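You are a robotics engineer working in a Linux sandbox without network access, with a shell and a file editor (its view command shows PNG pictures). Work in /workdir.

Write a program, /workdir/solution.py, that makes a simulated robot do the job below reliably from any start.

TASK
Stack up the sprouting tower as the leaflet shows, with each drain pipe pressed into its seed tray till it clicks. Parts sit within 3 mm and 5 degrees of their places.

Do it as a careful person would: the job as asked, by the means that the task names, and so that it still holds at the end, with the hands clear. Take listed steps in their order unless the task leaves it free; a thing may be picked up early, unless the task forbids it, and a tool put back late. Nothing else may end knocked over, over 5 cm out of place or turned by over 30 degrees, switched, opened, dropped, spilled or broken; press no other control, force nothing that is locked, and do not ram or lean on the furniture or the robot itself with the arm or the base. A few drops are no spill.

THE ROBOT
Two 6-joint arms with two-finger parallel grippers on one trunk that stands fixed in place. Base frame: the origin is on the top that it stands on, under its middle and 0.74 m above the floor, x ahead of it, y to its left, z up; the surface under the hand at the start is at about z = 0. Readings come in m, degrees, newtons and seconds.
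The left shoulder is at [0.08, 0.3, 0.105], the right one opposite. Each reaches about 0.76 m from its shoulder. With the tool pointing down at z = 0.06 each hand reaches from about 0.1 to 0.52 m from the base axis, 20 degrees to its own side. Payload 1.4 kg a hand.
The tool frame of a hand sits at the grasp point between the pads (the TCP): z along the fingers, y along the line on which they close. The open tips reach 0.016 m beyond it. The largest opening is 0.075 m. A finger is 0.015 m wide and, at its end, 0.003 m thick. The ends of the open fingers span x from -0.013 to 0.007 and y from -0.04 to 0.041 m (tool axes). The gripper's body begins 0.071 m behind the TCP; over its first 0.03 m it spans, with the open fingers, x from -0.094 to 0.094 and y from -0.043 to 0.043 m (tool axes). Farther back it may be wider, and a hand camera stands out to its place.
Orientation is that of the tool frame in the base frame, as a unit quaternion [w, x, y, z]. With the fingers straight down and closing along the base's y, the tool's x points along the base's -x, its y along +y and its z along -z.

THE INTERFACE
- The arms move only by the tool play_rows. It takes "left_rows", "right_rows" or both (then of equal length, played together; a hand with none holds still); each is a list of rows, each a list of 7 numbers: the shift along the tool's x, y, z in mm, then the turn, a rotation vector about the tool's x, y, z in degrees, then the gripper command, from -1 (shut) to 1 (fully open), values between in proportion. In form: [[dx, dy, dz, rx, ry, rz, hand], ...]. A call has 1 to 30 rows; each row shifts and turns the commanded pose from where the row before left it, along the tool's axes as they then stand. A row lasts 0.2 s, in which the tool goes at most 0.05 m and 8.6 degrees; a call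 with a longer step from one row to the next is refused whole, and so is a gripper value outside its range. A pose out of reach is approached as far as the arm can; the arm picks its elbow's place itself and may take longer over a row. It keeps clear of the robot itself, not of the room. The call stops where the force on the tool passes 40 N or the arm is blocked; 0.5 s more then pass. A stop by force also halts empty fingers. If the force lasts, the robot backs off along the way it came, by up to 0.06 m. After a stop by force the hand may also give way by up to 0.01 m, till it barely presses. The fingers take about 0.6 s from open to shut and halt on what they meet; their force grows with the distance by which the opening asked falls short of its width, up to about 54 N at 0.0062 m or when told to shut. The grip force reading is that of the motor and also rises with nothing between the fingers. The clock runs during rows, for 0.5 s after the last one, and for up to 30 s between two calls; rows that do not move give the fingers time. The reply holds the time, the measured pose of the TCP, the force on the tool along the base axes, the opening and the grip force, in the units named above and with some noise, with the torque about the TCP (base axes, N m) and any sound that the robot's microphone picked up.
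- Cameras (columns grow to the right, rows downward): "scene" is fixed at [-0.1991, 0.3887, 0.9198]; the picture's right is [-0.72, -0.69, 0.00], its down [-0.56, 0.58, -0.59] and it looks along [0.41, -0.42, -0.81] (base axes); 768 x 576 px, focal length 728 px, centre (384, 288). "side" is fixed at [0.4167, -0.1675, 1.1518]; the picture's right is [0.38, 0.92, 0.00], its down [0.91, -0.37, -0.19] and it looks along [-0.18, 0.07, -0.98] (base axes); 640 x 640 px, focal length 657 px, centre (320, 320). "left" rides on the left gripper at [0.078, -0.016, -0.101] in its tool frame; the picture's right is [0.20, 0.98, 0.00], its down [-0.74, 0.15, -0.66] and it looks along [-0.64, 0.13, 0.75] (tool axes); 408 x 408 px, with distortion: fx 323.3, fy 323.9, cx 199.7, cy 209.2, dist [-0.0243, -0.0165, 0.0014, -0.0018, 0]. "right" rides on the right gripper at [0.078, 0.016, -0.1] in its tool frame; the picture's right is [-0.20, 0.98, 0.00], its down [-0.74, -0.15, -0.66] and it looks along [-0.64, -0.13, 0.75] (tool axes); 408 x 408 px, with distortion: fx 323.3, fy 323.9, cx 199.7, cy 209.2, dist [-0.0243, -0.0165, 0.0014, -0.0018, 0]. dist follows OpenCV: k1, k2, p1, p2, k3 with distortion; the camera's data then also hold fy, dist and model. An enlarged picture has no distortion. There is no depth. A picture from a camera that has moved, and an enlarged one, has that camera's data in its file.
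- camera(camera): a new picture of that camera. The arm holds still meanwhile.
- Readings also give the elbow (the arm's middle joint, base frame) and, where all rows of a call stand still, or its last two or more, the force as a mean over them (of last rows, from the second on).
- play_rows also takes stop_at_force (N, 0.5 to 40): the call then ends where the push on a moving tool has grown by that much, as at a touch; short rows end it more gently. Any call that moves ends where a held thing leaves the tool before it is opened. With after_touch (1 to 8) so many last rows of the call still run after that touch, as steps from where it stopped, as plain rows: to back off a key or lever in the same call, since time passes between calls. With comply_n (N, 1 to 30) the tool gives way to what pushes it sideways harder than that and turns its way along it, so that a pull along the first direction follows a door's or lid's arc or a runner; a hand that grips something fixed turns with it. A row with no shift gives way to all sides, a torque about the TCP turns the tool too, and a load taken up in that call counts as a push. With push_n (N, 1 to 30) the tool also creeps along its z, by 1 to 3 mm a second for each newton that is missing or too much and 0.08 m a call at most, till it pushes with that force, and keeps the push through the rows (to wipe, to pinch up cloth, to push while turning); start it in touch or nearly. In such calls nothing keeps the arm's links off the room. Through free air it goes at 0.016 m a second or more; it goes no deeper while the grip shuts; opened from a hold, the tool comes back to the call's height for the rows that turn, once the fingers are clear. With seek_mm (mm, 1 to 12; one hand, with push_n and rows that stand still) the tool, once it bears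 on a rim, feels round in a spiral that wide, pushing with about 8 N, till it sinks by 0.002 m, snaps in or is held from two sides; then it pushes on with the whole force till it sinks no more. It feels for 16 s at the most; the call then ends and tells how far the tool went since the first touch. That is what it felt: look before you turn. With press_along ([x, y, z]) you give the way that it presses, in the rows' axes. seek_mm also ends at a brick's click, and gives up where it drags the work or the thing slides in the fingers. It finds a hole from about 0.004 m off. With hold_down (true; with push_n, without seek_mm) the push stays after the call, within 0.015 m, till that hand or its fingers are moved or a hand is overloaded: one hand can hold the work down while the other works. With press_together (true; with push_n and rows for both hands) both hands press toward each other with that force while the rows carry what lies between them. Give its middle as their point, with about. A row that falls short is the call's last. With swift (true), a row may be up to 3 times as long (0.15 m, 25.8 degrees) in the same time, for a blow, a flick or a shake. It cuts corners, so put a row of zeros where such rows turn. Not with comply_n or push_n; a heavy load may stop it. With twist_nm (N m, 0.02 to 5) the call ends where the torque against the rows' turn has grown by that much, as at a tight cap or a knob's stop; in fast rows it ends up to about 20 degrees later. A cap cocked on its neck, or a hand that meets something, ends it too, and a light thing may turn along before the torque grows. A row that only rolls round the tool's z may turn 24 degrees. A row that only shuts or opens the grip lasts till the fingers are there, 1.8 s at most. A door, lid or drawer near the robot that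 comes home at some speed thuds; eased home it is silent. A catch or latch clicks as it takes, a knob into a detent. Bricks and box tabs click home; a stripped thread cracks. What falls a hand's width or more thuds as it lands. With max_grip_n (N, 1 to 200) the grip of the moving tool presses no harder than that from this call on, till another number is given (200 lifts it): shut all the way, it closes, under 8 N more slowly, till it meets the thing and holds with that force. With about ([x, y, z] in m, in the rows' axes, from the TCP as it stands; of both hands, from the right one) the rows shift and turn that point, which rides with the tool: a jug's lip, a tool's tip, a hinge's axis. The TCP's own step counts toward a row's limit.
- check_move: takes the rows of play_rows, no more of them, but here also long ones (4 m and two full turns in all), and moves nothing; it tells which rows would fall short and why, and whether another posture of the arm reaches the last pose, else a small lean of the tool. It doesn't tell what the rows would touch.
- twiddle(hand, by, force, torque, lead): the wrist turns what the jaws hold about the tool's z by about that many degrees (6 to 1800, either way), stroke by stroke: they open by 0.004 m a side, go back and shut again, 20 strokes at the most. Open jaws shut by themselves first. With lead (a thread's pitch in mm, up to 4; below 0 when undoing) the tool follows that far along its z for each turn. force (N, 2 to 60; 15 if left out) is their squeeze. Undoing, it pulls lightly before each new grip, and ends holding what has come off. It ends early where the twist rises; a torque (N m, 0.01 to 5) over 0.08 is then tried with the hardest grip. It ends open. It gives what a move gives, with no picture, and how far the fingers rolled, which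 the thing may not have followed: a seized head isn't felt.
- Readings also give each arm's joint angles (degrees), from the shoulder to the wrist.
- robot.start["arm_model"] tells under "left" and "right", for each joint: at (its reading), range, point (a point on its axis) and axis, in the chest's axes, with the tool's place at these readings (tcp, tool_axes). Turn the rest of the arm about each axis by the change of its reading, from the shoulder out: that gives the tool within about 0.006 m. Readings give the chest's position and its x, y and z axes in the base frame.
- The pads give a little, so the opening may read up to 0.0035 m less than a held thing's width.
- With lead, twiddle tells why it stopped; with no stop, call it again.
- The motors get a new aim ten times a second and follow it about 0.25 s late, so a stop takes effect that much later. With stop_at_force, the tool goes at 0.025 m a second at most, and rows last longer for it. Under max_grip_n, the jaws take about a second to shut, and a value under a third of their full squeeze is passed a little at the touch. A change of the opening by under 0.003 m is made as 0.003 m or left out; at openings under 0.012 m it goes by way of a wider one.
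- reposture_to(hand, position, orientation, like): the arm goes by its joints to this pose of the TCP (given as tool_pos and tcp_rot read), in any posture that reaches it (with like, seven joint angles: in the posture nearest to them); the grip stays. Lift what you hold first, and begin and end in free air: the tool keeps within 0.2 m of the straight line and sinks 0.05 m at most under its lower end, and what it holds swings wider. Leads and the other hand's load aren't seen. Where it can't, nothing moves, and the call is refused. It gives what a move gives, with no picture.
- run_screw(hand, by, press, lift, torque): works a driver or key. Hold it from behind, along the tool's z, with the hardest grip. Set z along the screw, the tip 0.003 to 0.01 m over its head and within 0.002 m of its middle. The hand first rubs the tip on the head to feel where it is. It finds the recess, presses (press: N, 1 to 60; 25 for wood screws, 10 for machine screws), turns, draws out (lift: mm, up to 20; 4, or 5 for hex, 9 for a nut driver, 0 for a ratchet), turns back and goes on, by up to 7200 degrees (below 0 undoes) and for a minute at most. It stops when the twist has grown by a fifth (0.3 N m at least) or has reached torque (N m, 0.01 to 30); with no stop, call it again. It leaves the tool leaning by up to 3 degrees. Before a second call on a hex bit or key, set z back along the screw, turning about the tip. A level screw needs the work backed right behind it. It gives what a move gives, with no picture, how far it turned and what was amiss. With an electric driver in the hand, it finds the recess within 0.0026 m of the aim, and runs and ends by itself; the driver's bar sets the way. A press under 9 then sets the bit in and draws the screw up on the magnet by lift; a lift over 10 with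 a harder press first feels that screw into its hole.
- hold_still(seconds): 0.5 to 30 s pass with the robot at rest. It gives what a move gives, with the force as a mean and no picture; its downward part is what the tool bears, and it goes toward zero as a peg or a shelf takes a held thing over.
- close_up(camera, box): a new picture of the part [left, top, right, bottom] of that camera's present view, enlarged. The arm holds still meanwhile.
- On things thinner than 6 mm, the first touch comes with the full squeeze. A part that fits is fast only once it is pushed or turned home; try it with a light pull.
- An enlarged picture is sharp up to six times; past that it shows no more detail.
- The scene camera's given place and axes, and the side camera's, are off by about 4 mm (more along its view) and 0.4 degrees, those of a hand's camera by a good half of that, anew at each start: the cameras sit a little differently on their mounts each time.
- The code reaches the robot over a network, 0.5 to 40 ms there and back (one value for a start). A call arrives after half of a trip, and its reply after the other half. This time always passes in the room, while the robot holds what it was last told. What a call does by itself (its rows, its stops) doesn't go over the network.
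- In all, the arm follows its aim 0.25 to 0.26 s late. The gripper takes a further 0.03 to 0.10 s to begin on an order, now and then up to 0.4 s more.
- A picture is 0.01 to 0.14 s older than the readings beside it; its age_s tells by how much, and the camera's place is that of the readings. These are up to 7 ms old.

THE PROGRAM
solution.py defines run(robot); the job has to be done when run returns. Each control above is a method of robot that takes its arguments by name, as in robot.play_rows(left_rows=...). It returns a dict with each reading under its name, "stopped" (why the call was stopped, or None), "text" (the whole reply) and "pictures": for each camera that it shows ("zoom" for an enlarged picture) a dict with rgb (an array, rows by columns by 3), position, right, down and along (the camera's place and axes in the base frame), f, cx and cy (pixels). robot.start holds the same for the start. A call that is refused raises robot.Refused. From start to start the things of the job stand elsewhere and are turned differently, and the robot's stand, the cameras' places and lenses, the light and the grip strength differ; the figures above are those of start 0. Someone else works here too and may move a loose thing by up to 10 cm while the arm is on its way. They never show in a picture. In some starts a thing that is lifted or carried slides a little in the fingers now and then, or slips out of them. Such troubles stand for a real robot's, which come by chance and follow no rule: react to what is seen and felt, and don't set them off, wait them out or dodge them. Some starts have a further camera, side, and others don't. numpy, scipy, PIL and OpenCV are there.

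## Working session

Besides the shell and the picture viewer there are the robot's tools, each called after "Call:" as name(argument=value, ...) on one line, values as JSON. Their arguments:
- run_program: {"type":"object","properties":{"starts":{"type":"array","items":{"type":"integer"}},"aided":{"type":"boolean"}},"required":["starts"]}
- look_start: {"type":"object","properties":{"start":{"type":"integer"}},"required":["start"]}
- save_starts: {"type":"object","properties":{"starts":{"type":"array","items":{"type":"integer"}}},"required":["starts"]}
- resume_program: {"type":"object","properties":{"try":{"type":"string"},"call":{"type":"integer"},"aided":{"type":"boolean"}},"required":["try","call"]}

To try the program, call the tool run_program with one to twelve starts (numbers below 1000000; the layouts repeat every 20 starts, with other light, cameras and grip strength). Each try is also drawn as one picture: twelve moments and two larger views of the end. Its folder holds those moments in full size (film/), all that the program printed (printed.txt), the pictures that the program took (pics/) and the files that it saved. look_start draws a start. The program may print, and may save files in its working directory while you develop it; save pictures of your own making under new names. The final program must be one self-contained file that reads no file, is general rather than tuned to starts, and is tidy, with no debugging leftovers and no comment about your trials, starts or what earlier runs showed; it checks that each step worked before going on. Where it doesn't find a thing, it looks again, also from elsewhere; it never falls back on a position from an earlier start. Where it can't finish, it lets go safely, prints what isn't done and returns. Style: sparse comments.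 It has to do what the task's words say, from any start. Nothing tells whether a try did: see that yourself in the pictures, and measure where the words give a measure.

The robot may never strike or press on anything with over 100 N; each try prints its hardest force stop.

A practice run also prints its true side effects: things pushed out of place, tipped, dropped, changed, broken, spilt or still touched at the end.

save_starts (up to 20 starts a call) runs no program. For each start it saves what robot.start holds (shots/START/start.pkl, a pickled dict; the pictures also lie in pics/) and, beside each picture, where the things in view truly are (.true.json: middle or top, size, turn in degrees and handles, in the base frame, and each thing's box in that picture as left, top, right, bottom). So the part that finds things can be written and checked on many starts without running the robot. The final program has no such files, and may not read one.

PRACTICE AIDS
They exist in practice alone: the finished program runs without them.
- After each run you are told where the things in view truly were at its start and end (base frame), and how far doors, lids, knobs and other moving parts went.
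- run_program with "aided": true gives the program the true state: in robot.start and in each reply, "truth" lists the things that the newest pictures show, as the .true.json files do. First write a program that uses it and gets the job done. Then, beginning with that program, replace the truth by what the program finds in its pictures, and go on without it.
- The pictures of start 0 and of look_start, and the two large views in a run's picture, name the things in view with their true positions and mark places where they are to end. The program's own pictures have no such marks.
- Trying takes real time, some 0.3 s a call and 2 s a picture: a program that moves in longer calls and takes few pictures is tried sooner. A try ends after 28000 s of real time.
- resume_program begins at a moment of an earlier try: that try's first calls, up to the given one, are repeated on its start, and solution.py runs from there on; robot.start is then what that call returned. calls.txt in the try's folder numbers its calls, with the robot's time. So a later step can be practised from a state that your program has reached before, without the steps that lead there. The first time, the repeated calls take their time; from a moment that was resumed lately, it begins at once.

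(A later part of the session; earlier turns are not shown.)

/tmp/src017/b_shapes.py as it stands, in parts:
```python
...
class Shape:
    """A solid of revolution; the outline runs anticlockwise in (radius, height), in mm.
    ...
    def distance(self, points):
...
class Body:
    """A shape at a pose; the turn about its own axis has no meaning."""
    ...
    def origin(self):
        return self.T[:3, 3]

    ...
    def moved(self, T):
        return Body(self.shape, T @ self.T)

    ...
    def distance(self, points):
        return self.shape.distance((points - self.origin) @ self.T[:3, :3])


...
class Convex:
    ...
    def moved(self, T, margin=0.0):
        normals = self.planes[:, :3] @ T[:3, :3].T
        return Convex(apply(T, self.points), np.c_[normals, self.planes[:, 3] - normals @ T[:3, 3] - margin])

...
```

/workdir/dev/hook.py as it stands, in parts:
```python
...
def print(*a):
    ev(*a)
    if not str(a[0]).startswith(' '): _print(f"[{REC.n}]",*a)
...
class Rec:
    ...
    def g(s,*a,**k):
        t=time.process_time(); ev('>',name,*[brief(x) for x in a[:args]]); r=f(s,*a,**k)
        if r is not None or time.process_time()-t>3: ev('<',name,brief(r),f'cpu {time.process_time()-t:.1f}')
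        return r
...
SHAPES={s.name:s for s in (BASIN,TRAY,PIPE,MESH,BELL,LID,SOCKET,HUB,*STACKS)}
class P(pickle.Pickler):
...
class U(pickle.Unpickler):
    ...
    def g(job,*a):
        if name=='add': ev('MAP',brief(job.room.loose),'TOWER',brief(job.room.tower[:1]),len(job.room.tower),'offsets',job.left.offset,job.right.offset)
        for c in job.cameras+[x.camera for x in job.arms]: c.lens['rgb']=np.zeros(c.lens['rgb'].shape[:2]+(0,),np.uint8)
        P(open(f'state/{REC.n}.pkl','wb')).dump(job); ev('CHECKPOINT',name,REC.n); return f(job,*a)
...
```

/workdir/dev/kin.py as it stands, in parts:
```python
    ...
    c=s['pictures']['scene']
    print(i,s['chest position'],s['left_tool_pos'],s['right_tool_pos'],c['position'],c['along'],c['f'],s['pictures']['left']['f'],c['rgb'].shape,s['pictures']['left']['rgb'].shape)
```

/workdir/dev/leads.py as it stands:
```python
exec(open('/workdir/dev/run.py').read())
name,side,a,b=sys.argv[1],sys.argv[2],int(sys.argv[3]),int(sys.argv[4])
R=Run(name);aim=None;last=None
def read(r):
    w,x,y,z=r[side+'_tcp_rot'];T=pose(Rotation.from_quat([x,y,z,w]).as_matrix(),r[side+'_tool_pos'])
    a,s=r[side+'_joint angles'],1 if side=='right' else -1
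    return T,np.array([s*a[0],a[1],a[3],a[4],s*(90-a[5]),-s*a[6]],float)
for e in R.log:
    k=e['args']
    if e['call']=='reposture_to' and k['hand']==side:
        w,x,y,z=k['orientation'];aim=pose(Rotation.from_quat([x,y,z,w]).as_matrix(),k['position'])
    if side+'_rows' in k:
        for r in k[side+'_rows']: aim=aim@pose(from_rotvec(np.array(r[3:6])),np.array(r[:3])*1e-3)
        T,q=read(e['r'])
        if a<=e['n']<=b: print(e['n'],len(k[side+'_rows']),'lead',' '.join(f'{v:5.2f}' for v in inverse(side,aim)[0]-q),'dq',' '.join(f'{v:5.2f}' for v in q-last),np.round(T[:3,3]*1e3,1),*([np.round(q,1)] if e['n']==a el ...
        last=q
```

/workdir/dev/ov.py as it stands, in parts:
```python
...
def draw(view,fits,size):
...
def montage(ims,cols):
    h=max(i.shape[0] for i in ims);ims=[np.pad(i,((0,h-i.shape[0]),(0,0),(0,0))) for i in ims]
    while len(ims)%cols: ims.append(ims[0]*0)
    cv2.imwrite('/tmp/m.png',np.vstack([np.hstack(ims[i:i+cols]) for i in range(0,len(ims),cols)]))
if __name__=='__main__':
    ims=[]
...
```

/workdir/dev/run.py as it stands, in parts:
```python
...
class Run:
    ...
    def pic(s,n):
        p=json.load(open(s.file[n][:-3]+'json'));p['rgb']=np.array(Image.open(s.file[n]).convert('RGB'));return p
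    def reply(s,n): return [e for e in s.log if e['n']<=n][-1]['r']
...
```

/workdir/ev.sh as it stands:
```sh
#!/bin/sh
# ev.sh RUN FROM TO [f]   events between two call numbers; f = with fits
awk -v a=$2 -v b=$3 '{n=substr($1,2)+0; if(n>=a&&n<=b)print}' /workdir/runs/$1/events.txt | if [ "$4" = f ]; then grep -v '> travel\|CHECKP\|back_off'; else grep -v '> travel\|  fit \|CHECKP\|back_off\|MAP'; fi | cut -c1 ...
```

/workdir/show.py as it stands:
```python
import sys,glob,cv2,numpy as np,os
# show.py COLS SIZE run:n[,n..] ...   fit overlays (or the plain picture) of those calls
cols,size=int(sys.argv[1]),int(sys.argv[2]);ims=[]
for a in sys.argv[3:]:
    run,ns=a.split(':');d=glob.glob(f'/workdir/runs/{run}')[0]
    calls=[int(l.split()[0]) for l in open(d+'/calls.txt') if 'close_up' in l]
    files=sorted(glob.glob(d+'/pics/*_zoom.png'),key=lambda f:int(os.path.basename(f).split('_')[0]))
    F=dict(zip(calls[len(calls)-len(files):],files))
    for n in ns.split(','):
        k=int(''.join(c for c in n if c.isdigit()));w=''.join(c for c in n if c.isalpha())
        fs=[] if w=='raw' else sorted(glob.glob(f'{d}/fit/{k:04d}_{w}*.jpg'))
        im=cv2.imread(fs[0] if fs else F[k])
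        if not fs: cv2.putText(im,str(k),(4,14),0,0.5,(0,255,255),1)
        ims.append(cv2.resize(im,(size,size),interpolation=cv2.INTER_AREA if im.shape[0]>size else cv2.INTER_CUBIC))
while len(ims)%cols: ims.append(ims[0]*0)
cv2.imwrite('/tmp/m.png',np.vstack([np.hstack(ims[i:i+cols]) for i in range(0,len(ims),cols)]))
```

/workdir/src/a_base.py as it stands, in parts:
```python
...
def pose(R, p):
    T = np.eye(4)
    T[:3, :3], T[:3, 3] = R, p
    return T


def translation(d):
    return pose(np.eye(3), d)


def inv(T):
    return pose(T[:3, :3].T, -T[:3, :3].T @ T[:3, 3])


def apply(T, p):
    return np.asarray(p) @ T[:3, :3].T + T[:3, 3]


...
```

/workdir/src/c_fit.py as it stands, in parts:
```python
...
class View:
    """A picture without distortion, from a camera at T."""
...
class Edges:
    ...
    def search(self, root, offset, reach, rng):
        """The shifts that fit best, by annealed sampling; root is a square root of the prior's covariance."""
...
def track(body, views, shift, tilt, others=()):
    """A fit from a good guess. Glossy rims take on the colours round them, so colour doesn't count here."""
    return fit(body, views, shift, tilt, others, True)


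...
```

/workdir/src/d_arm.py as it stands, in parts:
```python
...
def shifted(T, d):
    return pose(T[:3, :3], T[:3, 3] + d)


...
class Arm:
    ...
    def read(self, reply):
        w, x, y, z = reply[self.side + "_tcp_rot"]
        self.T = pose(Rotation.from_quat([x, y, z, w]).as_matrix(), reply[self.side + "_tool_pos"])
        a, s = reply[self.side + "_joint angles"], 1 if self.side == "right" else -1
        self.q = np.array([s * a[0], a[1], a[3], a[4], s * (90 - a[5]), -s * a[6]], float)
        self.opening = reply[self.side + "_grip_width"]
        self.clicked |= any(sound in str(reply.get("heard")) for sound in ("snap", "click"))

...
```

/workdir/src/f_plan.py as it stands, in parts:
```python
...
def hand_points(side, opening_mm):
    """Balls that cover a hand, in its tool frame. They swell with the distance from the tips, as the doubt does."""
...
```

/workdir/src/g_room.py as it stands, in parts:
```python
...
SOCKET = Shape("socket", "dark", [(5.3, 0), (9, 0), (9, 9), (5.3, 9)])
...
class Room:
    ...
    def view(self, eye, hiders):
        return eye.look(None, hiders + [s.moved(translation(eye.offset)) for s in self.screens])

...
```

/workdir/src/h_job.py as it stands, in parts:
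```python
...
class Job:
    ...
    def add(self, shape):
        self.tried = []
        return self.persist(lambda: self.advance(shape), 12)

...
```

```bash
cd /workdir && cat > dev/fin4.py <<'EOF'
import sys,re,glob,numpy as np
for d in sorted(sum((glob.glob(f'/workdir/runs/{a}*') for a in sys.argv[1:]),[])):
    last={};tier=None;cur=None
    for l in open(d+'/events.txt'):
        if l[0]!='[': continue
        n=int(l[1:].split()[0])
        if '> place bell' in l or re.search(r'> place \w+ .*bell',l): pass
        if 'TRUE' in l:
            for m in re.finditer(r'(\w+)\((-?\d+),(-?\d+),(\d+)/(\d+)',l):
                z=int(m[4]);seat={'tray':62,'pipe':59,'mesh':59,'bell':64,'lid':174}.get(m[1])
                v=np.array([int(m[2]),int(m[3])])
                if seat and (z-seat)%40==0: last[m[1],(z-seat)//40]=v
        if '   look' in l and cur is not None and ('mesh',tier) in last: cur.append(last['mesh',tier]-last['tray',tier])
        if 'inspect' in l and ' fit ' not in l:
            m=re.search(r'inspect +(tray|pipe|mesh|bell) +\d',l)
            if m and m[1]=='tray': tier=0 if tier is None else tier+1;cur=None
            if m and m[1]=='mesh': cur=[]
            if m and m[1]=='bell' and cur:
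                print(*cur[0],*cur[-1],*(last['mesh',tier]-last['tray',tier]));cur=None
EOF
python3 dev/fin4.py 019 020 > /tmp/f4.txt; python3 -c "
import numpy as np
r=np.loadtxt('/tmp/f4.txt');print(len(r),r.mean(0).round(2),r.std(0).round(2))
for a,b in ((0,2),(2,4)): d=r[:,b:b+2]-r[:,a:a+2];print(d.mean(0).round(2),d.std(0).round(2),(np.abs(d).max(1)>0).mean())
for a in (0,2,4): print(np.bincount((np.hypot(*r[:,a:a+2].T)**2).round().astype(int)))
"
```

```text
61 [-0.62 -0.15 -0.69 -0.21 -0.48 -0.08] [0.61 0.57 0.71 0.68 0.74 0.84]
[-0.07 -0.07] [0.44 0.4 ] 0.2786885245901639
[0.21 0.13] [0.63 0.78] 0.5737704918032787
[13 34 12  0  1  1]
[ 9 32 14  0  2  3  0  0  1]
[11 28 15  0  3  4]
```

```bash
cd /workdir && W=190 ./ev.sh 020_start70 690 760; echo; W=190 ./ev.sh 020_start86 705 750
```

```text
[691 734s]     TRUE tray(0,-2,144/1)
[692 734s]    look 0.3 1.9 0.4
[693 735s]     TRUE tray(0,-2,142/0)
[695 738s]    inspect tray 0.67 1.0 -0.1 0.4
[695 738s] > survey (pipe) <function Job.advanc
[697 738s] > choose pipe
[697 738s] < choose (pipe@[0.34  0.038 0.016]/99,-98 left hold21) cpu 0.2
[697 738s] > fetch pipe@[0.34  0.038 0.016]/99,-98 left
[702 751s] > sight left pipe@[0.337 0.043 0.016]/99,-98
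[704 751s] < sight pipe@[0.337 0.042 0.016]/99,-94 cpu 0.9
[705 751s] Setback: the pipe lies otherwise than thought
[705 751s] > survey (pipe) <function Job.advanc
[707 751s] > choose pipe
[707 751s] < choose (pipe@[0.34  0.039 0.016]/99,-94 right hold236) cpu 0.5
[707 751s] > fetch pipe@[0.34  0.039 0.016]/99,-94 right
[713 774s] > sight right pipe@[0.337 0.05  0.016]/99,-94
[715 774s] < sight pipe@[0.335 0.051 0.018]/101,-99 cpu 1.0
[716 774s] Setback: the pipe lies otherwise than thought
[716 774s] > survey (pipe) <function Job.advanc
[718 774s] > choose pipe
[718 774s] < choose (pipe@[0.342 0.039 0.016]/101,-99 left hold20) cpu 0.3
[718 774s] > fetch pipe@[0.342 0.039 0.016]/101,-99 left
[724 794s] > sight left pipe@[0.336 0.04  0.016]/101,-99
[726 794s] < sight pipe@[0.337 0.04  0.017]/98,-94 cpu 1.0
[727 794s] Setback: the pipe lies otherwise than thought
[727 794s] > survey (pipe) <function Job.advanc
[729 794s] > choose pipe
[729 794s] < choose (pipe@[0.34  0.039 0.016]/98,-94 left hold236) cpu 1.1
[729 794s] > fetch pipe@[0.34  0.039 0.016]/98,-94 left
[732 802s] > sight left pipe@[0.339 0.036 0.016]/98,-94
[734 802s] < sight pipe@[0.34  0.035 0.015]/98,-93 cpu 1.0
[736 805s] > close_in left pipe@[0.34  0.035 0.015]/98,-93
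[745 814s]     TRUE pipe@[0.34  0.045 0.016]/99
[747 816s] < fetch left cpu 1.6
[747 816s] > set_down left
[747 816s] > resting_place left
[747 816s] < resting_place ([0.157 0.013 0.022] pipe@[0.159 0.016 0.008]/98,135) cpu 1.4
[750 828s]     TRUE pipe@[0.165 0.02  0.014]/96
[751 831s]     TRUE pipe@[0.165 0.02  0.008]/96
[752 832s]     TRUE pipe@[0.165 0.019 0.008]/97
[753 834s]     TRUE pipe@[0.167 0.021 0.008]/99
[753 834s] > survey (pipe) <function Job.advanc
[756 834s] > choose pipe
[756 834s] < choose (pipe@[0.168 0.015 0.008]/99,131 left hold17) cpu 0.2
[756 834s] > fetch pipe@[0.168 0.015 0.008]/99,131 left
[759 841s] > sight left pipe@[0.163 0.007 0.008]/99,131

[706 696s]    inspect tray 0.62 0.5 -0.5 0.3
[706 696s] < place None cpu 3.3
[706 696s] > survey (pipe) <function Job.advanc
[708 696s] > choose pipe
[708 696s] < choose (pipe@[ 0.351 -0.015  0.016]/99,29 left hold19) cpu 0.2
[708 696s] > fetch pipe@[ 0.351 -0.015  0.016]/99,29 left
[714 714s] > sight left pipe@[ 0.339 -0.003  0.016]/99,29
[716 714s] < sight pipe@[0.351 0.002 0.012]/102,27 cpu 0.6
[717 714s] Setback: the pipe lies otherwise than thought
[717 714s] > survey (pipe) <function Job.advanc
[719 714s] > choose pipe
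[719 714s] < choose (pipe@[ 0.351 -0.015  0.016]/102,27 left hold20) cpu 0.3
[719 714s] > fetch pipe@[ 0.351 -0.015  0.016]/102,27 left
[723 726s] > sight left pipe@[0.346 0.007 0.016]/102,27
[725 726s] < sight pipe@[0.347 0.007 0.004]/99,27 cpu 0.9
[726 726s] Setback: the pipe lies otherwise than thought
[726 726s] > survey (pipe) <function Job.advanc
[728 726s] > choose pipe
[728 726s] < choose (pipe@[ 0.351 -0.015  0.016]/99,27 right hold21) cpu 0.4
[728 726s] > fetch pipe@[ 0.351 -0.015  0.016]/99,27 right
[734 748s] > sight right pipe@[ 0.356 -0.007  0.016]/99,27
[736 748s] < sight pipe@[ 0.353 -0.008  0.019]/98,29 cpu 0.9
[738 750s] > close_in right pipe@[ 0.353 -0.008  0.019]/98,29
```

```bash
cd /workdir && W=170 ./ev.sh 020_start77 365 560
```

```text
[366 369s] > sight left pipe@[0.321 0.023 0.016]/98,-175
[368 369s] < sight pipe@[0.319 0.023 0.009]/96,-176 cpu 0.8
[370 371s] > close_in left pipe@[0.319 0.023 0.009]/96,-176
[375 378s]     TRUE bell@[0.275 0.038 0.021]/0 pipe@[0.323 0.014 0.015]/99 pipe@[ 0.354 -0.062  0.015]/99 board@[0.365 0.065 0.008]/0
[393 391s]     TRUE pipe@[0.323 0.013 0.015]/99
[401 397s]     TRUE pipe@[0.324 0.013 0.015]/99
[407 401s] Setback: the fingers did not get round the pipe
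[408 404s]     TRUE bell@[0.275 0.038 0.022]/0 pipe@[0.324 0.013 0.016]/99 pipe@[ 0.354 -0.062  0.016]/99 board@[0.365 0.065 0.009]/0
[408 404s] > survey (pipe) <function Job.advanc
[410 404s] > choose pipe
[410 404s] < choose (pipe@[0.324 0.016 0.016]/96,-176 left hold19) cpu 0.3
[410 404s] > fetch pipe@[0.324 0.016 0.016]/96,-176 left
[413 408s] > sight left pipe@[0.319 0.025 0.016]/96,-176
[415 408s] < sight pipe@[0.319 0.023 0.01 ]/96,-176 cpu 1.0
[417 410s] > close_in left pipe@[0.319 0.023 0.01 ]/96,-176
[424 418s]     TRUE bell@[0.276 0.038 0.021]/0 pipe@[0.324 0.013 0.015]/99 pipe@[ 0.354 -0.062  0.015]/99 board@[0.365 0.065 0.008]/0
[427 421s]     TRUE board@[0.366 0.065 0.008]/0
[444 434s]     TRUE tray@[0.417 0.015 0.032]/0 pipe@[ 0.355 -0.062  0.015]/99
[446 435s]     TRUE pipe@[0.324 0.013 0.016]/99 pipe@[ 0.355 -0.062  0.016]/99
[447 436s]     TRUE pipe@[0.324 0.013 0.015]/99 pipe@[ 0.355 -0.062  0.015]/99
[456 442s] Setback: the fingers did not get round the pipe
[457 445s]     TRUE bell@[0.276 0.038 0.022]/0 pipe@[0.324 0.013 0.015]/98 pipe@[ 0.355 -0.062  0.016]/99 board@[0.366 0.065 0.009]/0
[457 445s] > survey (pipe) <function Job.advanc
[459 445s] > choose pipe
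[459 445s] < choose (pipe@[ 0.359 -0.061  0.016]/99,-146 left hold20) cpu 0.3
[459 445s] > fetch pipe@[ 0.359 -0.061  0.016]/99,-146 left
[463 455s] > sight left pipe@[ 0.348 -0.055  0.016]/99,-146
[465 455s] < sight pipe@[ 0.349 -0.053  0.015]/95,-146 cpu 0.8
[465 455s] Setback: the pipe lies otherwise than thought
[465 455s] > survey (pipe) <function Job.advanc
[467 455s] > choose pipe
[467 455s] < choose (pipe@[0.324 0.016 0.016]/96,-176 left hold19) cpu 0.7
[467 455s] > fetch pipe@[0.324 0.016 0.016]/96,-176 left
[471 466s] > sight left pipe@[0.317 0.025 0.016]/96,-176
[473 466s] < sight pipe@[0.319 0.023 0.01 ]/96,-176 cpu 0.9
[475 468s] > close_in left pipe@[0.319 0.023 0.01 ]/96,-176
[483 477s]     TRUE bell@[0.276 0.038 0.021]/0 pipe@[0.324 0.013 0.015]/99 pipe@[ 0.355 -0.062  0.015]/99 board@[0.366 0.065 0.008]/0
[487 480s]     TRUE bell@[0.276 0.037 0.021]/0
[506 494s]     TRUE pipe@[0.325 0.013 0.015]/99
[513 500s]     TRUE tray@[0.417 0.014 0.032]/0
[515 500s] Setback: the fingers did not get round the pipe
[516 503s]     TRUE bell@[0.277 0.037 0.022]/0 pipe@[0.325 0.013 0.016]/99 pipe@[ 0.355 -0.062  0.016]/99 board@[0.366 0.065 0.009]/0
[516 503s] > survey (pipe) <function Job.advanc
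[518 503s] > choose pipe
[518 503s] < choose (pipe@[0.324 0.016 0.016]/96,-176 left hold19) cpu 0.7
[518 503s] > fetch pipe@[0.324 0.016 0.016]/96,-176 left
[521 507s] > sight left pipe@[0.32  0.025 0.016]/96,-176
[523 507s] < sight pipe@[0.32  0.023 0.01 ]/96,-176 cpu 0.9
[525 509s] > close_in left pipe@[0.32  0.023 0.01 ]/96,-176
[537 521s]     TRUE bell@[0.276 0.037 0.022]/0
[557 535s]     TRUE pipe@[0.324 0.013 0.016]/99
```

```bash
cd /workdir && W=150 ./ev.sh 020_start77 368 407 f | grep -v "MAP" | head -40; python3 dev/leads.py 020_start77 left 376 407 | cut -c1-170
```

```text
[368 369s]      fit sight pipe 0.86 n246 d0.52 moved [ 6.6  0.9 -6.3] 2.8
[368 369s]      fit sight pipe 0.86 n246 d0.52 moved [ 6.6  0.9 -6.3] 2.8
[368 369s]      fit sight pipe 0.86 n246 d0.46 moved [ 0.1  0.  -0.1] 0.0
[368 369s]      fit sight pipe 0.86 n246 d0.46 moved [ 0.1  0.  -0.1] 0.0
[368 369s]      fit sight pipe 0.86 n245 d0.46 moved [ 0.  0. -0.] 0.0
[368 369s]      fit sight pipe 0.86 n246 d0.46 moved [ 0.1  0.  -0.1] 0.0
[368 369s]      fit sight pipe 0.86 n246 d0.46 moved [ 0.1  0.  -0.1] 0.0
[368 369s]      fit sight pipe 0.86 n245 d0.46 moved [ 0.  0. -0.] 0.0
[368 369s] < sight pipe@[0.319 0.023 0.009]/96,-176 cpu 0.8
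[369 369s]      fit anchor socket 0.25 n146 d0.63 moved [2.5 5.9 0.6] 0.2
[369 369s]      fit anchor socket 0.26 n146 d0.60 moved [-0.4 -0.2  0.5] 0.3
[370 371s] > close_in left pipe@[0.319 0.023 0.009]/96,-176
[372 374s]      fit close_in pipe 0.87 n242 d0.31 moved [3.2 1.3 1. ] 0.2
[374 376s]      fit close_in pipe 0.86 n234 d0.28 moved [0.5 0.  0.2] 0.3
[375 378s]     TRUE bell@[0.275 0.038 0.021]/0 pipe@[0.323 0.014 0.015]/99 pipe@[ 0.354 -0.062  0.015]/99 board@[0.365 0.065 0.008]/0
[385 384s]      fit close_in pipe 0.83 n238 d0.27 moved [ 1.3 -0.2 -0.2] 0.4
[393 391s]     TRUE pipe@[0.323 0.013 0.015]/99
[396 393s]      fit close_in pipe 0.84 n238 d0.26 moved [ 0.2 -0.3 -0.1] 0.2
[401 397s]     TRUE pipe@[0.324 0.013 0.015]/99
[407 401s]      fit close_in pipe 0.82 n238 d0.26 moved [ 0.2 -0.1  0. ] 0.1
[407 401s] Setback: the fingers did not get round the pipe
376 1 lead  0.65  2.26  1.23 -1.24  0.84  0.82 dq  0.10  0.00  0.00  0.00  0.10  0.00 [324.8  22.9  28.8] [-50.1  18.8 104.9  40.3  20.4  51.5]
377 1 lead  0.65  2.26  1.23 -1.24  1.11  0.96 dq  0.00  0.00  0.00  0.00  0.00  0.00 [324.8  22.9  28.8]
378 1 lead  0.65  2.26  1.23 -1.24  1.38  0.94 dq  0.00  0.00  0.00  0.00  0.00  0.10 [324.9  23.   28.8]
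379 1 lead  0.65  2.26  1.23 -1.24  1.62  1.03 dq  0.00  0.00  0.00  0.00  0.00  0.00 [324.9  22.9  28.8]
380 1 lead  0.65  2.26  1.23 -1.24  1.76  1.09 dq  0.00  0.00  0.00  0.00  0.10  0.00 [325.   22.9  28.8]
381 1 lead  0.65  2.26  1.23 -1.14  1.90  1.12 dq  0.00  0.00  0.00 -0.10  0.00  0.00 [325.2  22.8  28.7]
382 1 lead  0.65  2.26  1.23 -1.14  1.90  1.12 dq  0.00  0.00  0.00  0.00  0.00  0.00 [325.2  22.8  28.7]
383 1 lead  0.65  2.26  1.23 -1.14  1.90  1.12 dq  0.00  0.00  0.00  0.00  0.00  0.00 [325.2  22.8  28.6]
384 1 lead  0.65  2.26  1.13 -1.14  1.90 -0.51 dq  0.00  0.00  0.10  0.00  0.00 -0.10 [325.2  22.8  28.7]
386 5 lead  0.64  1.65  1.33 -1.52  0.83 -0.56 dq  0.00  0.00 -0.10  0.00 -0.10 -0.40 [325.2  22.7  28.8]
387 1 lead  0.64  2.26  1.33 -1.54  1.26  0.79 dq  0.00  0.00  0.00 -0.10  0.00  0.10 [325.2  22.7  28.7]
388 1 lead  0.64  2.26  1.33 -1.69  1.67  0.93 dq  0.00  0.00  0.00  0.00  0.00  0.00 [325.3  22.6  28.6]
389 1 lead  0.64  2.26  1.23 -1.80  1.90  0.97 dq  0.00  0.00  0.10  0.00  0.00  0.10 [325.3  22.5  28.6]
390 1 lead  0.64  2.26  1.23 -1.90  1.90  1.04 dq  0.00  0.00  0.00  0.00  0.00  0.00 [325.3  22.5  28.6]
391 1 lead  0.64  2.26  1.23 -2.01  1.90  1.11 dq  0.00  0.00  0.00  0.00  0.00  0.00 [325.4  22.5  28.6]
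392 1 lead  0.64  2.26  1.23 -2.10  1.90  1.18 dq  0.00  0.00  0.00  0.00  0.00  0.00 [325.4  22.5  28.6]
393 1 lead  0.64  2.26  1.23 -2.09  1.90  1.15 dq  0.00  0.00  0.00 -0.10  0.00  0.10 [325.4  22.4  28.6]
394 1 lead  0.64  2.26  1.23 -2.27  1.90  1.23 dq  0.00  0.00  0.00  0.10  0.00  0.00 [325.4  22.4  28.6]
395 1 lead  0.64  2.26  1.23 -2.26  1.90  1.13 dq  0.00  0.00  0.00 -0.10  0.00  0.10 [325.4  22.4  28.6]
397 5 lead  0.62  1.76  1.10 -1.33  0.88  0.77 dq  0.00  0.00  0.00  0.10  0.00  0.00 [325.3  22.5  28.7]
398 1 lead  0.62  2.26  1.20 -1.49  1.29  1.00 dq  0.00  0.00 -0.10  0.00  0.00 -0.10 [325.4  22.5  28.6]
399 1 lead  0.62  2.26  1.10 -1.65  1.68  0.95 dq  0.00  0.00  0.10  0.00  0.00  0.10 [325.4  22.5  28.6]
400 1 lead  0.62  2.26  1.10 -1.79  1.80  1.08 dq  0.00  0.00  0.00  0.00  0.10  0.00 [325.5  22.5  28.6]
401 1 lead  0.62  2.26  1.20 -1.92  1.90  1.22 dq  0.00  0.00 -0.10  0.00  0.00  0.00 [325.6  22.5  28.6]
402 1 lead  0.62  2.26  1.10 -2.05  1.90  1.18 dq  0.00  0.00  0.10  0.00  0.00  0.10 [325.5  22.3  28.6]
403 1 lead  0.62  2.26  1.10 -2.17  1.90  1.24 dq  0.00  0.00  0.00  0.00  0.00  0.00 [325.5  22.3  28.6]
404 1 lead  0.62  2.26  1.10 -2.29  1.90  1.30 dq  0.00  0.00  0.00  0.00  0.00  0.00 [325.6  22.3  28.6]
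405 1 lead  0.62  2.26  1.10 -2.40  1.90  1.30 dq  0.00  0.00  0.00  0.00  0.00  0.00 [325.6  22.3  28.6]
406 1 lead  0.62  2.26  1.20 -2.52  1.90  1.20 dq  0.00  0.00 -0.10  0.00  0.00  0.10 [325.6  22.3  28.6]
```

```bash
cd /workdir && python3 dev/ov.py 3 600 020_start77:368,374,407 && cp /tmp/m.png /tmp/m1.png; ls runs/020_start77/pics | sed -n 1,5p; python3 show.py 2 800 020_start77:366raw,409raw 2>&1 | tail -3; cp /tmp/m.png /tmp/m2.png
```

```text
000_left.json
000_left.png
000_right.json
000_right.png
000_scene.json
```

View /tmp/m1.png

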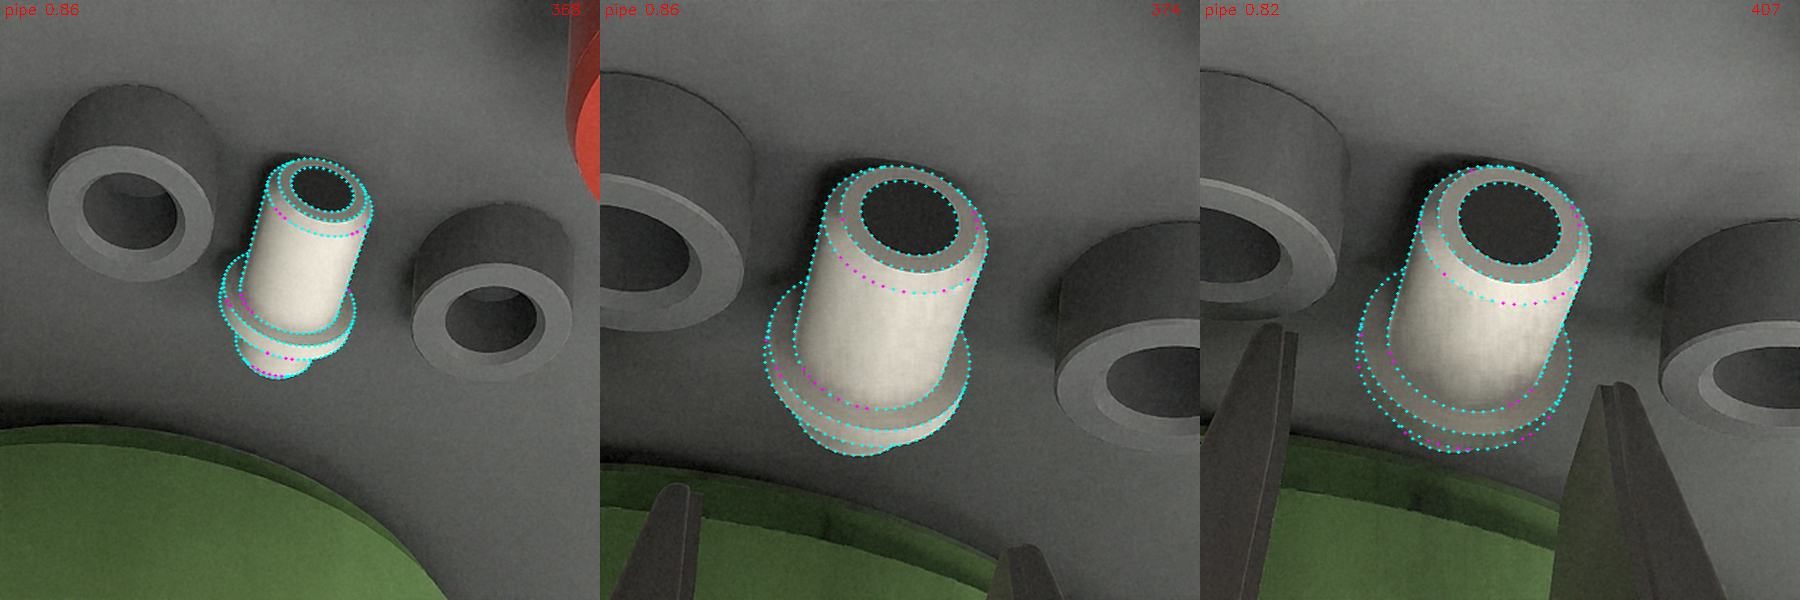

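```bash
cd /workdir && ls runs/020_start77/state | tr '\n' ' ' | cut -c1-400; cat > dev/t71.py <<'EOF'
exec(open('/workdir/dev/ov.py').read().split("if __name__")[0])
R=Run('020_start77')
f=[x for x in R.fits if 369 in x['n']]
v=R.view(369);g=f[0]['guess'];print('guess',g.origin)
best=[]
for dx in (-.008,-.004,0,.004,.008):
  for dy in (-.008,-.004,0,.004,.008):
    s=track(track(g.moved(translation([dx,dy,0])),[v],0.002,1.5,f[0]['others']),[v],0.001,1,f[0]['others']);best.append((s.score,s))
best.sort(key=lambda b:-b[0]);print([(round(a,2),np.round((b.origin-g.origin)*1e3,1)) for a,b in best[:5]])
s=best[0][1]
ims=[draw(v,[(g,[])],600),draw(v,[(s,[])],600)]
p=[x for x in R.fits if 368 in x['n']][-1]['out']
v2=R.view(407);p2=[x for x in R.fits if 407 in x['n']][-1]['out']
s2=track(s.moved(translation(p2.middle-p.middle)),[v2],0.001,1);ims.append(draw(v2,[(s2,[])],600));print(s2.score)
r=R.reply(407);w,x,y,z=r['left_tcp_rot'];T=pose(Rotation.from_quat([x,y,z,w]).as_matrix(),r['left_tool_pos'])
b=hand_points('left',round(r['left_grip_width']*1e3));P=apply(T,b[:,:3]);d=s2.distance(P)-b[:,3];k=d.argmin();print(r['left_grip_width'],d[k],b[k],apply(inv(s2.T),P[k]), 'pipe in tool',apply(inv(T),p2.middle))
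montage(ims,3)
EOF
python3 dev/t71.py
```

```text
1038.pkl 106.pkl 1086.pkl 1111.pkl 1178.pkl 1196.pkl 137.pkl 171.pkl 187.pkl 237.pkl 256.pkl 311.pkl 328.pkl 358.pkl 42.pkl 567.pkl 59.pkl 592.pkl 632.pkl 649.pkl 698.pkl 721.pkl 768.pkl 828.pkl 865.pkl 887.pkl 912.pkl 966.pkl 985.pkl 
guess [0.308 0.038 0.002]
[(np.float64(0.49), array([4.1, 6.9, 3.5])), (np.float64(0.49), array([5. , 7.2, 2.5])), (np.float64(0.47), array([6.3, 7.5, 1.2])), (np.float64(0.47), array([6.2, 7.5, 1.3])), (np.float64(0.28), array([1.3, 5.5, 1.8]))]
0.43804495387630016
0.0229 0.001916697381791772 [0.007 0.015 0.013 0.   ] [ 0.007 -0.009  0.008] pipe in tool [0.009 0.002 0.016]
```

View /tmp/m.png

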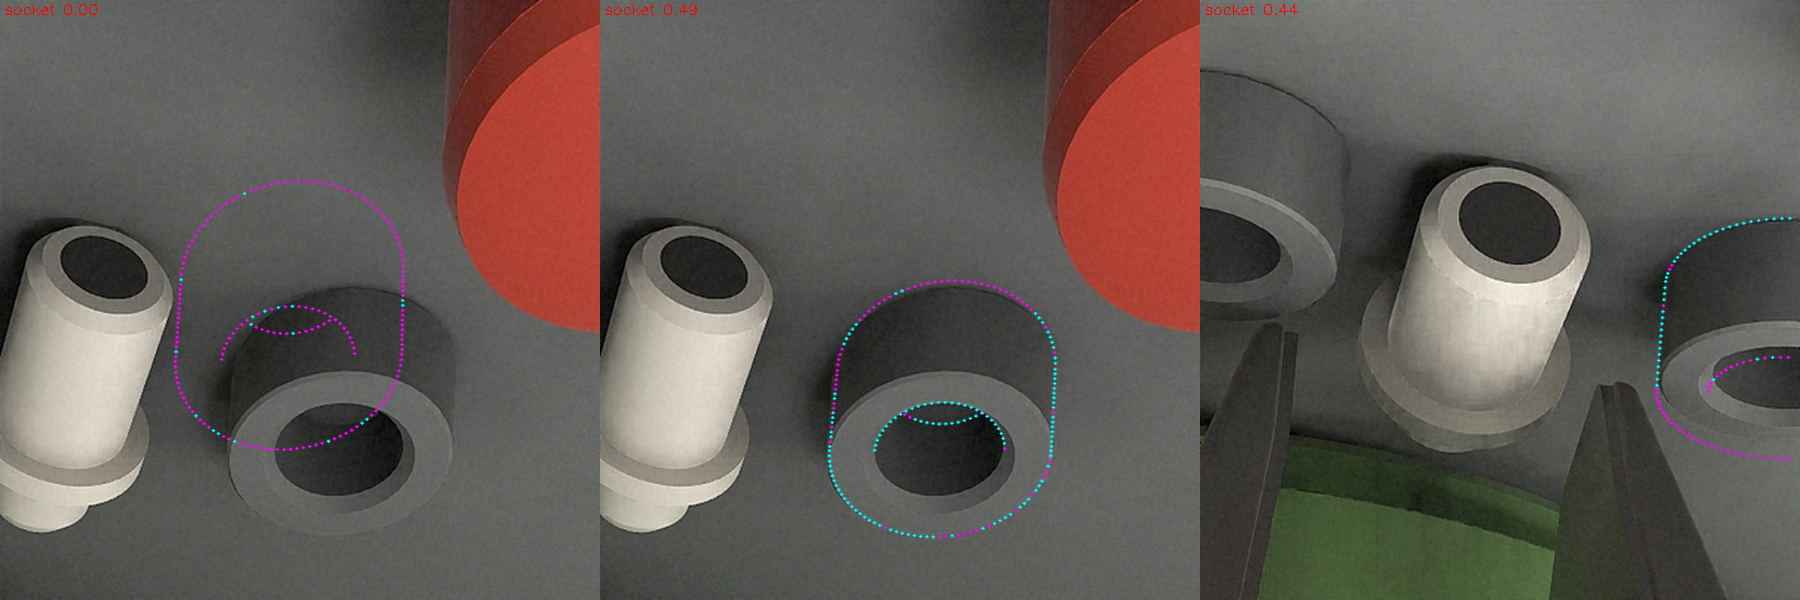

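```bash
cd /workdir && sed -n '/^class Shape/,/^class Convex/p' src/b_shapes.py | head -90; sed -n '/^def find_plate/,/^def /p' src/e_find.py
```

```text
class Shape:
    """A solid of revolution; the outline runs anticlockwise in (radius, height), in mm.

    A third number marks a corner that shows as a line on the surface, and gives its weight.
    """

    def __init__(self, name, colour, outline):
        self.name, self.colour = name, colour
        self.a = np.array([v[:2] for v in outline], float) * 1e-3
        self.b = np.roll(self.a, -1, 0)
        self.crease = np.array([v[2] if len(v) > 2 else 0.0 for v in outline])
        d = self.b - self.a
        self.normal = np.c_[d[:, 1], -d[:, 0]] / np.linalg.norm(d, axis=1)[:, None]
        self.radius, self.low, self.high = self.a[:, 0].max(), self.a[:, 1].min(), self.a[:, 1].max()
        self.middle = np.array([0, 0, (self.low + self.high) / 2])
        self.extent = math.hypot(self.radius, (self.high - self.low) / 2)
        self.small = self.extent < 0.03
        self.flat = np.abs(d[:, 1]) < 1e-9
        self.side = ~self.flat & (self.a[:, 0] + self.b[:, 0] > 0)

    def first_hit(self, eye, points):
        """Where the rays from eye meet the solid, as a fraction of the way to the points."""
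        D = points - eye
        dz = np.where(np.abs(D[:, 2]) < 1e-9, 1e-9, D[:, 2])[:, None]
        a, b = self.a[self.flat], self.b[self.flat]
        t = (a[:, 1] - eye[2]) / dz
        r = np.hypot(eye[0] + t * D[:, :1], eye[1] + t * D[:, 1:2])
        ok = (t > 0) & (r >= np.minimum(a[:, 0], b[:, 0])) & (r <= np.maximum(a[:, 0], b[:, 0]))
        best = np.where(ok, t, np.inf).min(1)
        a, b = self.a[self.side], self.b[self.side]
        k = (b[:, 0] - a[:, 0]) / (b[:, 1] - a[:, 1])
        r0, dr = a[:, 0] + k * (eye[2] - a[:, 1]), k * dz
        qa = (D[:, :2] ** 2).sum(1)[:, None] - dr ** 2
        qa = np.where(np.abs(qa) < 1e-14, 1e-14, qa)
        qb = (D[:, :2] @ eye[:2])[:, None] - r0 * dr
        disc = qb ** 2 - qa * (eye[:2] @ eye[:2] - r0 ** 2)
        root = np.sqrt(np.maximum(disc, 0))
        for t in ((-qb - root) / qa, (-qb + root) / qa):
            z = eye[2] + t * dz
            ok = (disc > 0) & (t > 0) & (z >= np.minimum(a[:, 1], b[:, 1])) & (z <= np.maximum(a[:, 1], b[:, 1]))
            best = np.minimum(best, np.where(ok, t, np.inf).min(1))
        return best

    def distance(self, points):
        rz = np.c_[np.hypot(points[:, 0], points[:, 1]), points[:, 2]]
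        real = self.flat | self.side
        a, d = self.a[real], (self.b - self.a)[real]
        gap = rz[:, None] - a
        gap = gap - d * np.clip((gap * d).sum(2) / (d * d).sum(1), 0, 1)[..., None]
        low, high = np.minimum(a[:, 1], a[:, 1] + d[:, 1]), np.maximum(a[:, 1], a[:, 1] + d[:, 1])
        wall = a[:, 0] + (rz[:, 1:] - a[:, 1]) * d[:, 0] / np.where(high > low, d[:, 1], 1)
        within = ((rz[:, 1:] >= low) & (rz[:, 1:] < high) & (wall > rz[:, :1])).sum(1) % 2
        return np.sqrt((gap ** 2).sum(2).min(1)) * (1 - 2 * within)

    def rings(self, n=20):
        t = np.linspace(0, 2 * np.pi, n, endpoint=False)
        return np.vstack([np.c_[r * np.cos(t), r * np.sin(t), np.full(n, z)] for r, z in self.a])

    def contours(self, eye, step):
        """Edges seen from eye: points, tangents, outward normals, weights, and which lie on the outline."""
        parts = []
        for i, (r, z) in enumerate(self.a):
            n0, n1 = self.normal[i - 1], self.normal[i]
            convex = n0[0] * n1[1] - n0[1] * n1[0] > 0
            if r < 1e-4 or not (convex or self.crease[i]):
                continue
            n = max(12, int(2 * np.pi * r / step))
            phi = (np.arange(n) + 0.5) * 2 * np.pi / n
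            c, s, zero = np.cos(phi), np.sin(phi), np.zeros(n)
            dr, dz = eye[0] * c + eye[1] * s - r, eye[2] - z
            f0, f1 = n0[0] * dr + n0[1] * dz > 0, n1[0] * dr + n1[1] * dz > 0
            w = np.where(f0 & f1, self.crease[i], ((f0 ^ f1) & convex) * 1.0)
            m = n0 + n1
            parts.append(np.c_[r * c, r * s, zero + z, -s, c, zero, m[0] * c, m[0] * s, zero + m[1], w, f0 ^ f1])
        rho, toward = math.hypot(eye[0], eye[1]), math.atan2(eye[1], eye[0])
        for a, b, (nr, nz) in zip(self.a, self.b, self.normal):
            n = int(round(np.linalg.norm(b - a) / step))
            if nr < 0.3 or n == 0 or abs(a[0] * nr - nz * (eye[2] - a[1])) >= nr * rho:
                continue
            half = math.acos((a[0] * nr - nz * (eye[2] - a[1])) / (nr * rho))
            rz = a + ((np.arange(n) + 0.5) / n)[:, None] * (b - a)
            for phi in (toward - half, toward + half):
                c, s = math.cos(phi), math.sin(phi)
                rest = [-nz * c, -nz * s, nr, nr * c, nr * s, nz, 1.0, 1.0]
                parts.append(np.c_[rz[:, 0] * c, rz[:, 0] * s, rz[:, 1], np.tile(rest, (n, 1))])
        E = np.vstack(parts)
        E = E[E[:, 9] > 0]
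        ray = E[:, :3] - eye
        out = np.cross(ray, E[:, 3:6])
        out *= (np.sign((out * E[:, 6:9]).sum(1)) / np.maximum(np.linalg.norm(out, axis=1), 1e-12))[:, None]
def find_plate(view, corners, colour, free, low, high):
    """Where a flat four-cornered face of that colour stands: its pose on the table, and how well it fits."""
    mask = cv2.GaussianBlur(colour_mask(view, colour), (0, 0), 1.5)
    rest = wood_mask(view).astype(np.float32) if colour == "dark" else 1 - mask
    rim = np.vstack([np.linspace(a, b, 24)[1:-1] for a, b in zip(corners, np.roll(corners, -1, 0))])
    inward = np.repeat([unit(d) for d in np.roll(corners, -2, 0) - np.roll(corners, -1, 0)], 22, 0)
    best = (low + high) / 2
    for span, step, turns, band in (((high - low) / 2, 0.008, (-10, -5, 0, 5, 10), 0.009), ((0.009, 0.009), 0.0015, range(-4, 5), 0.004)):
        x, y = np.meshgrid(*(c + np.arange(-s, s + 1e-6, step) for c, s in zip(best, span)))
        places, options = np.c_[x.ravel(), y.ravel(), 0 * x.ravel()], []
        for yaw in np.add(turns, best[2] if len(best) > 2 else 0):
            inner, outer = (view.project(places[:, None] + (rim + s * band * inward) @ rot(UP, yaw).T) for s in (1, -1))
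            score = view.sample(inner, mask) * view.sample(outer, rest) * view.sample(inner, free) * view.inside(inner) * view.inside(outer)
            k = score.mean(1).argmax()
            options.append((score[k].mean(), *places[k, :2], yaw))
        quality, *best = max(options)
    return pose(rot(UP, best[2]), [best[0], best[1], 0]), quality


def table_end(view, free):
```

```bash
cd /workdir && cat > dev/t72.py <<'EOF'
exec(open('/workdir/dev/ov.py').read().split("if __name__")[0])
# collect all anchor views on sockets
cases=[]
for d in sorted(glob.glob('/workdir/runs/020_*')+glob.glob('/workdir/runs/019_*')):
    R=Run(os.path.basename(d));seen=set()
    for f in R.fits:
        if f['caller']=='anchor' or 'anchor' in str(f['caller']):
            n=f['n'][0]
            if f['guess'].shape.name=='socket' and n not in seen:
                seen.add(n);out=[x for x in R.fits if n in x['n']][-1]['out']
                cases.append((os.path.basename(d),n,R.pic(n),R.views[n][0],f['guess'].T,[(o.shape.name,o.T) for o in f['others']],out.score,out.origin-f['guess'].origin))
print(len(cases))
for c in cases: print(c[0],c[1],round(c[6],2),np.round(c[7]*1e3,1))
pickle.dump(cases,open('/tmp/sock.pkl','wb'))
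EOF
python3 dev/t72.py
```

```text
41
019_start50 954 0.45 [3.6 1.4 1.6]
019_start50 1233 0.54 [ 3.  -0.7  2.3]
019_start50 1244 0.61 [-2.3 -0.2  5.3]
019_start50 1255 0.58 [ 2.2 -0.1  2.5]
019_start50 1263 0.7 [-2.2 -2.5  4.6]
019_start52 697 0.3 [-2.1 -3.6  0.2]
019_start53 628 0.47 [ 1.1 -1.6  1.8]
019_start54 127 0.63 [ 1.9 -0.7  4.8]
019_start54 1125 0.48 [0.5 0.1 1.2]
019_start56 193 0.44 [ 4.7 -2.   0.5]
019_start57 692 0.62 [-0.3 -4.5  5.7]
019_start58 54 0.43 [ 2.9 -1.   0.4]
019_start59 54 0.67 [ 0.6 -1.8  4.1]
019_start62 67 0.33 [-1.3 -0.3 -1.1]
019_start65 58 0.59 [ 0.1 -1.   1.8]
019_start65 944 0.45 [ 0.3 -1.   2.8]
019_start69 688 0.48 [-1.1 -2.8  2.4]
020_start70 399 0.53 [-1.1  4.3  4. ]
020_start70 705 0.52 [ 0.5 -0.8  1.5]
020_start70 716 0.64 [-2.4 -0.1  5.5]
020_start70 727 0.57 [2.3 0.2 2.3]
020_start70 735 0.72 [-2.3 -2.7  4.6]
020_start71 107 0.7 [ 0.1 -0.7  4.6]
020_start71 326 0.49 [-1.5 -0.6  2.3]
020_start76 653 0.46 [-0.9  1.4  0.9]
020_start77 125 0.19 [2.5 0.2 0.4]
020_start77 369 0.26 [2.1 5.7 1. ]
020_start77 416 0.15 [ 5.1 -0.7 -0. ]
020_start77 474 0.18 [ 5.1 -0.5  0.4]
020_start77 524 0.15 [-1.9 -2.7 -0.1]
020_start77 706 0.16 [0.8 0.2 0.4]
020_start81 421 0.48 [-1.1 -0.6  2.3]
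020_start81 733 0.54 [ 0.1 -4.6  3.6]
020_start82 49 0.42 [ 3.5 -0.2 -0.2]
020_start86 717 0.34 [ 1.9 -0.6  0.6]
020_start86 726 0.43 [ 2.6 -0.1  2.5]
020_start86 737 0.0 [0. 0. 0.]
020_start87 51 0.46 [ 2.1 -3.1  1.3]
020_start88 55 0.53 [-2.5  2.5  2.1]
020_start88 166 0.46 [-2.8 -0.7  1.8]
020_start88 767 0.55 [0.  0.1 1.8]
```

```bash
cd /workdir && cat > dev/t73.py <<'EOF'
exec(open('/workdir/dev/ov.py').read().split("if __name__")[0])
cases=pickle.load(open('/tmp/sock.pkl','rb'))
use=[c for c in cases if c[6]>0.5][::2]
V=[(View(c[2],c[3],[]),c[4],[Body(SHAPES[n],T) for n,T in c[5]],c[7]) for c in use]
def shape(p):
    R,H,r,co,ci=p
    return Shape("socket","dark",[(r,0),(R,0),(R,H-co,0.3),(R-co,H,0.4),(r+ci,H,0.4),(r,H-ci,0.5)])
cur=[Body(SOCKET,shifted(T,d)) for v,T,o,d in V]
def ev(p,keep=False):
    S=shape(p);out=[track(track(Body(S,b.T),[v],0.0015,0.5,o),[v],0.0006,0.5,o) for b,(v,T,o,d) in zip(cur,V)]
    if keep: cur[:]=out
    return np.mean([b.score for b in out]),np.array([b.origin[2]-x[1][2,3] for b,x in zip(out,V)])*1e3
p=np.array([9,9,5.3,0.5,1.0]);best=ev(p,True)[0]
for step in (0.6,0.3,0.15):
    for _ in range(2):
        for j in range(1,5):
            for s in (1,-1):
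                q=p.copy();q[j]+=s*step*(1 if j==1 else 0.5)
                if q.min()>0.05 and ev(q)[0]>best: p=q;best,dz=ev(p,True)
    print(p,best,dz.round(1),flush=True)
montage([draw(v[0],[(b,v[2])],450) for v,b in list(zip(V,cur))[:8]],4)
EOF
python3 dev/t73.py
```

```text
[9.  8.4 5.  0.5 1. ] 0.5367107030159607 [ 7.9  7.9 10.4  8.3  7.7 10.6  8.   7.9  4.4]
[9.   8.7  5.15 0.35 1.  ] 0.64127923086505 [6.4 6.4 8.6 6.8 6.8 8.5 6.7 6.5 5.6]
[9.    8.55  5.15  0.275 0.925] 0.6567234933548698 [6.7 6.6 8.8 7.1 6.9 8.8 7.  6.8 6. ]
```

```bash
cd /workdir && sed -i '/^p=np.array(\[9,9/,$d' dev/t73.py && cat >> dev/t73.py <<'EOF'
cur=[Body(SOCKET,shifted(T,d)) for v,T,o,d in V]
for p in ([9.4,9,5.4,0.3,1],[9.5,9,5.4,0.3,1],[9.5,9,5.5,0.4,1],[9.5,9,5.4,0.5,1],[9.4,9,5.4,0.4,1]):
    ev(p,True);s,dz=ev(p,True);print(p,round(s,3),dz.round(1))
montage([draw(v[0],[(b,v[2])],450) for v,b in list(zip(V,cur))[:8]],4)
EOF
python3 dev/t73.py
```

```text
[9.4, 9, 5.4, 0.3, 1] 0.644 [-0.7 -1.6  0.9 -1.6  0.4 -0.3 -1.5 -0.6 -0. ]
[9.5, 9, 5.4, 0.3, 1] 0.653 [-2.1 -3.1 -0.7 -3.2 -1.1 -1.7 -3.  -2.3 -0.9]
[9.5, 9, 5.5, 0.4, 1] 0.6 [-1.9 -3.3 -0.7 -3.6 -1.3 -2.6 -3.6 -2.9 -0.5]
[9.5, 9, 5.4, 0.5, 1] 0.615 [-1.4 -2.8 -0.3 -3.  -0.9 -1.7 -2.9 -2.1 -0.4]
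[9.4, 9, 5.4, 0.4, 1] 0.634 [-0.4 -1.4  1.  -1.5  0.2 -0.3 -1.5 -1.   0.2]
```

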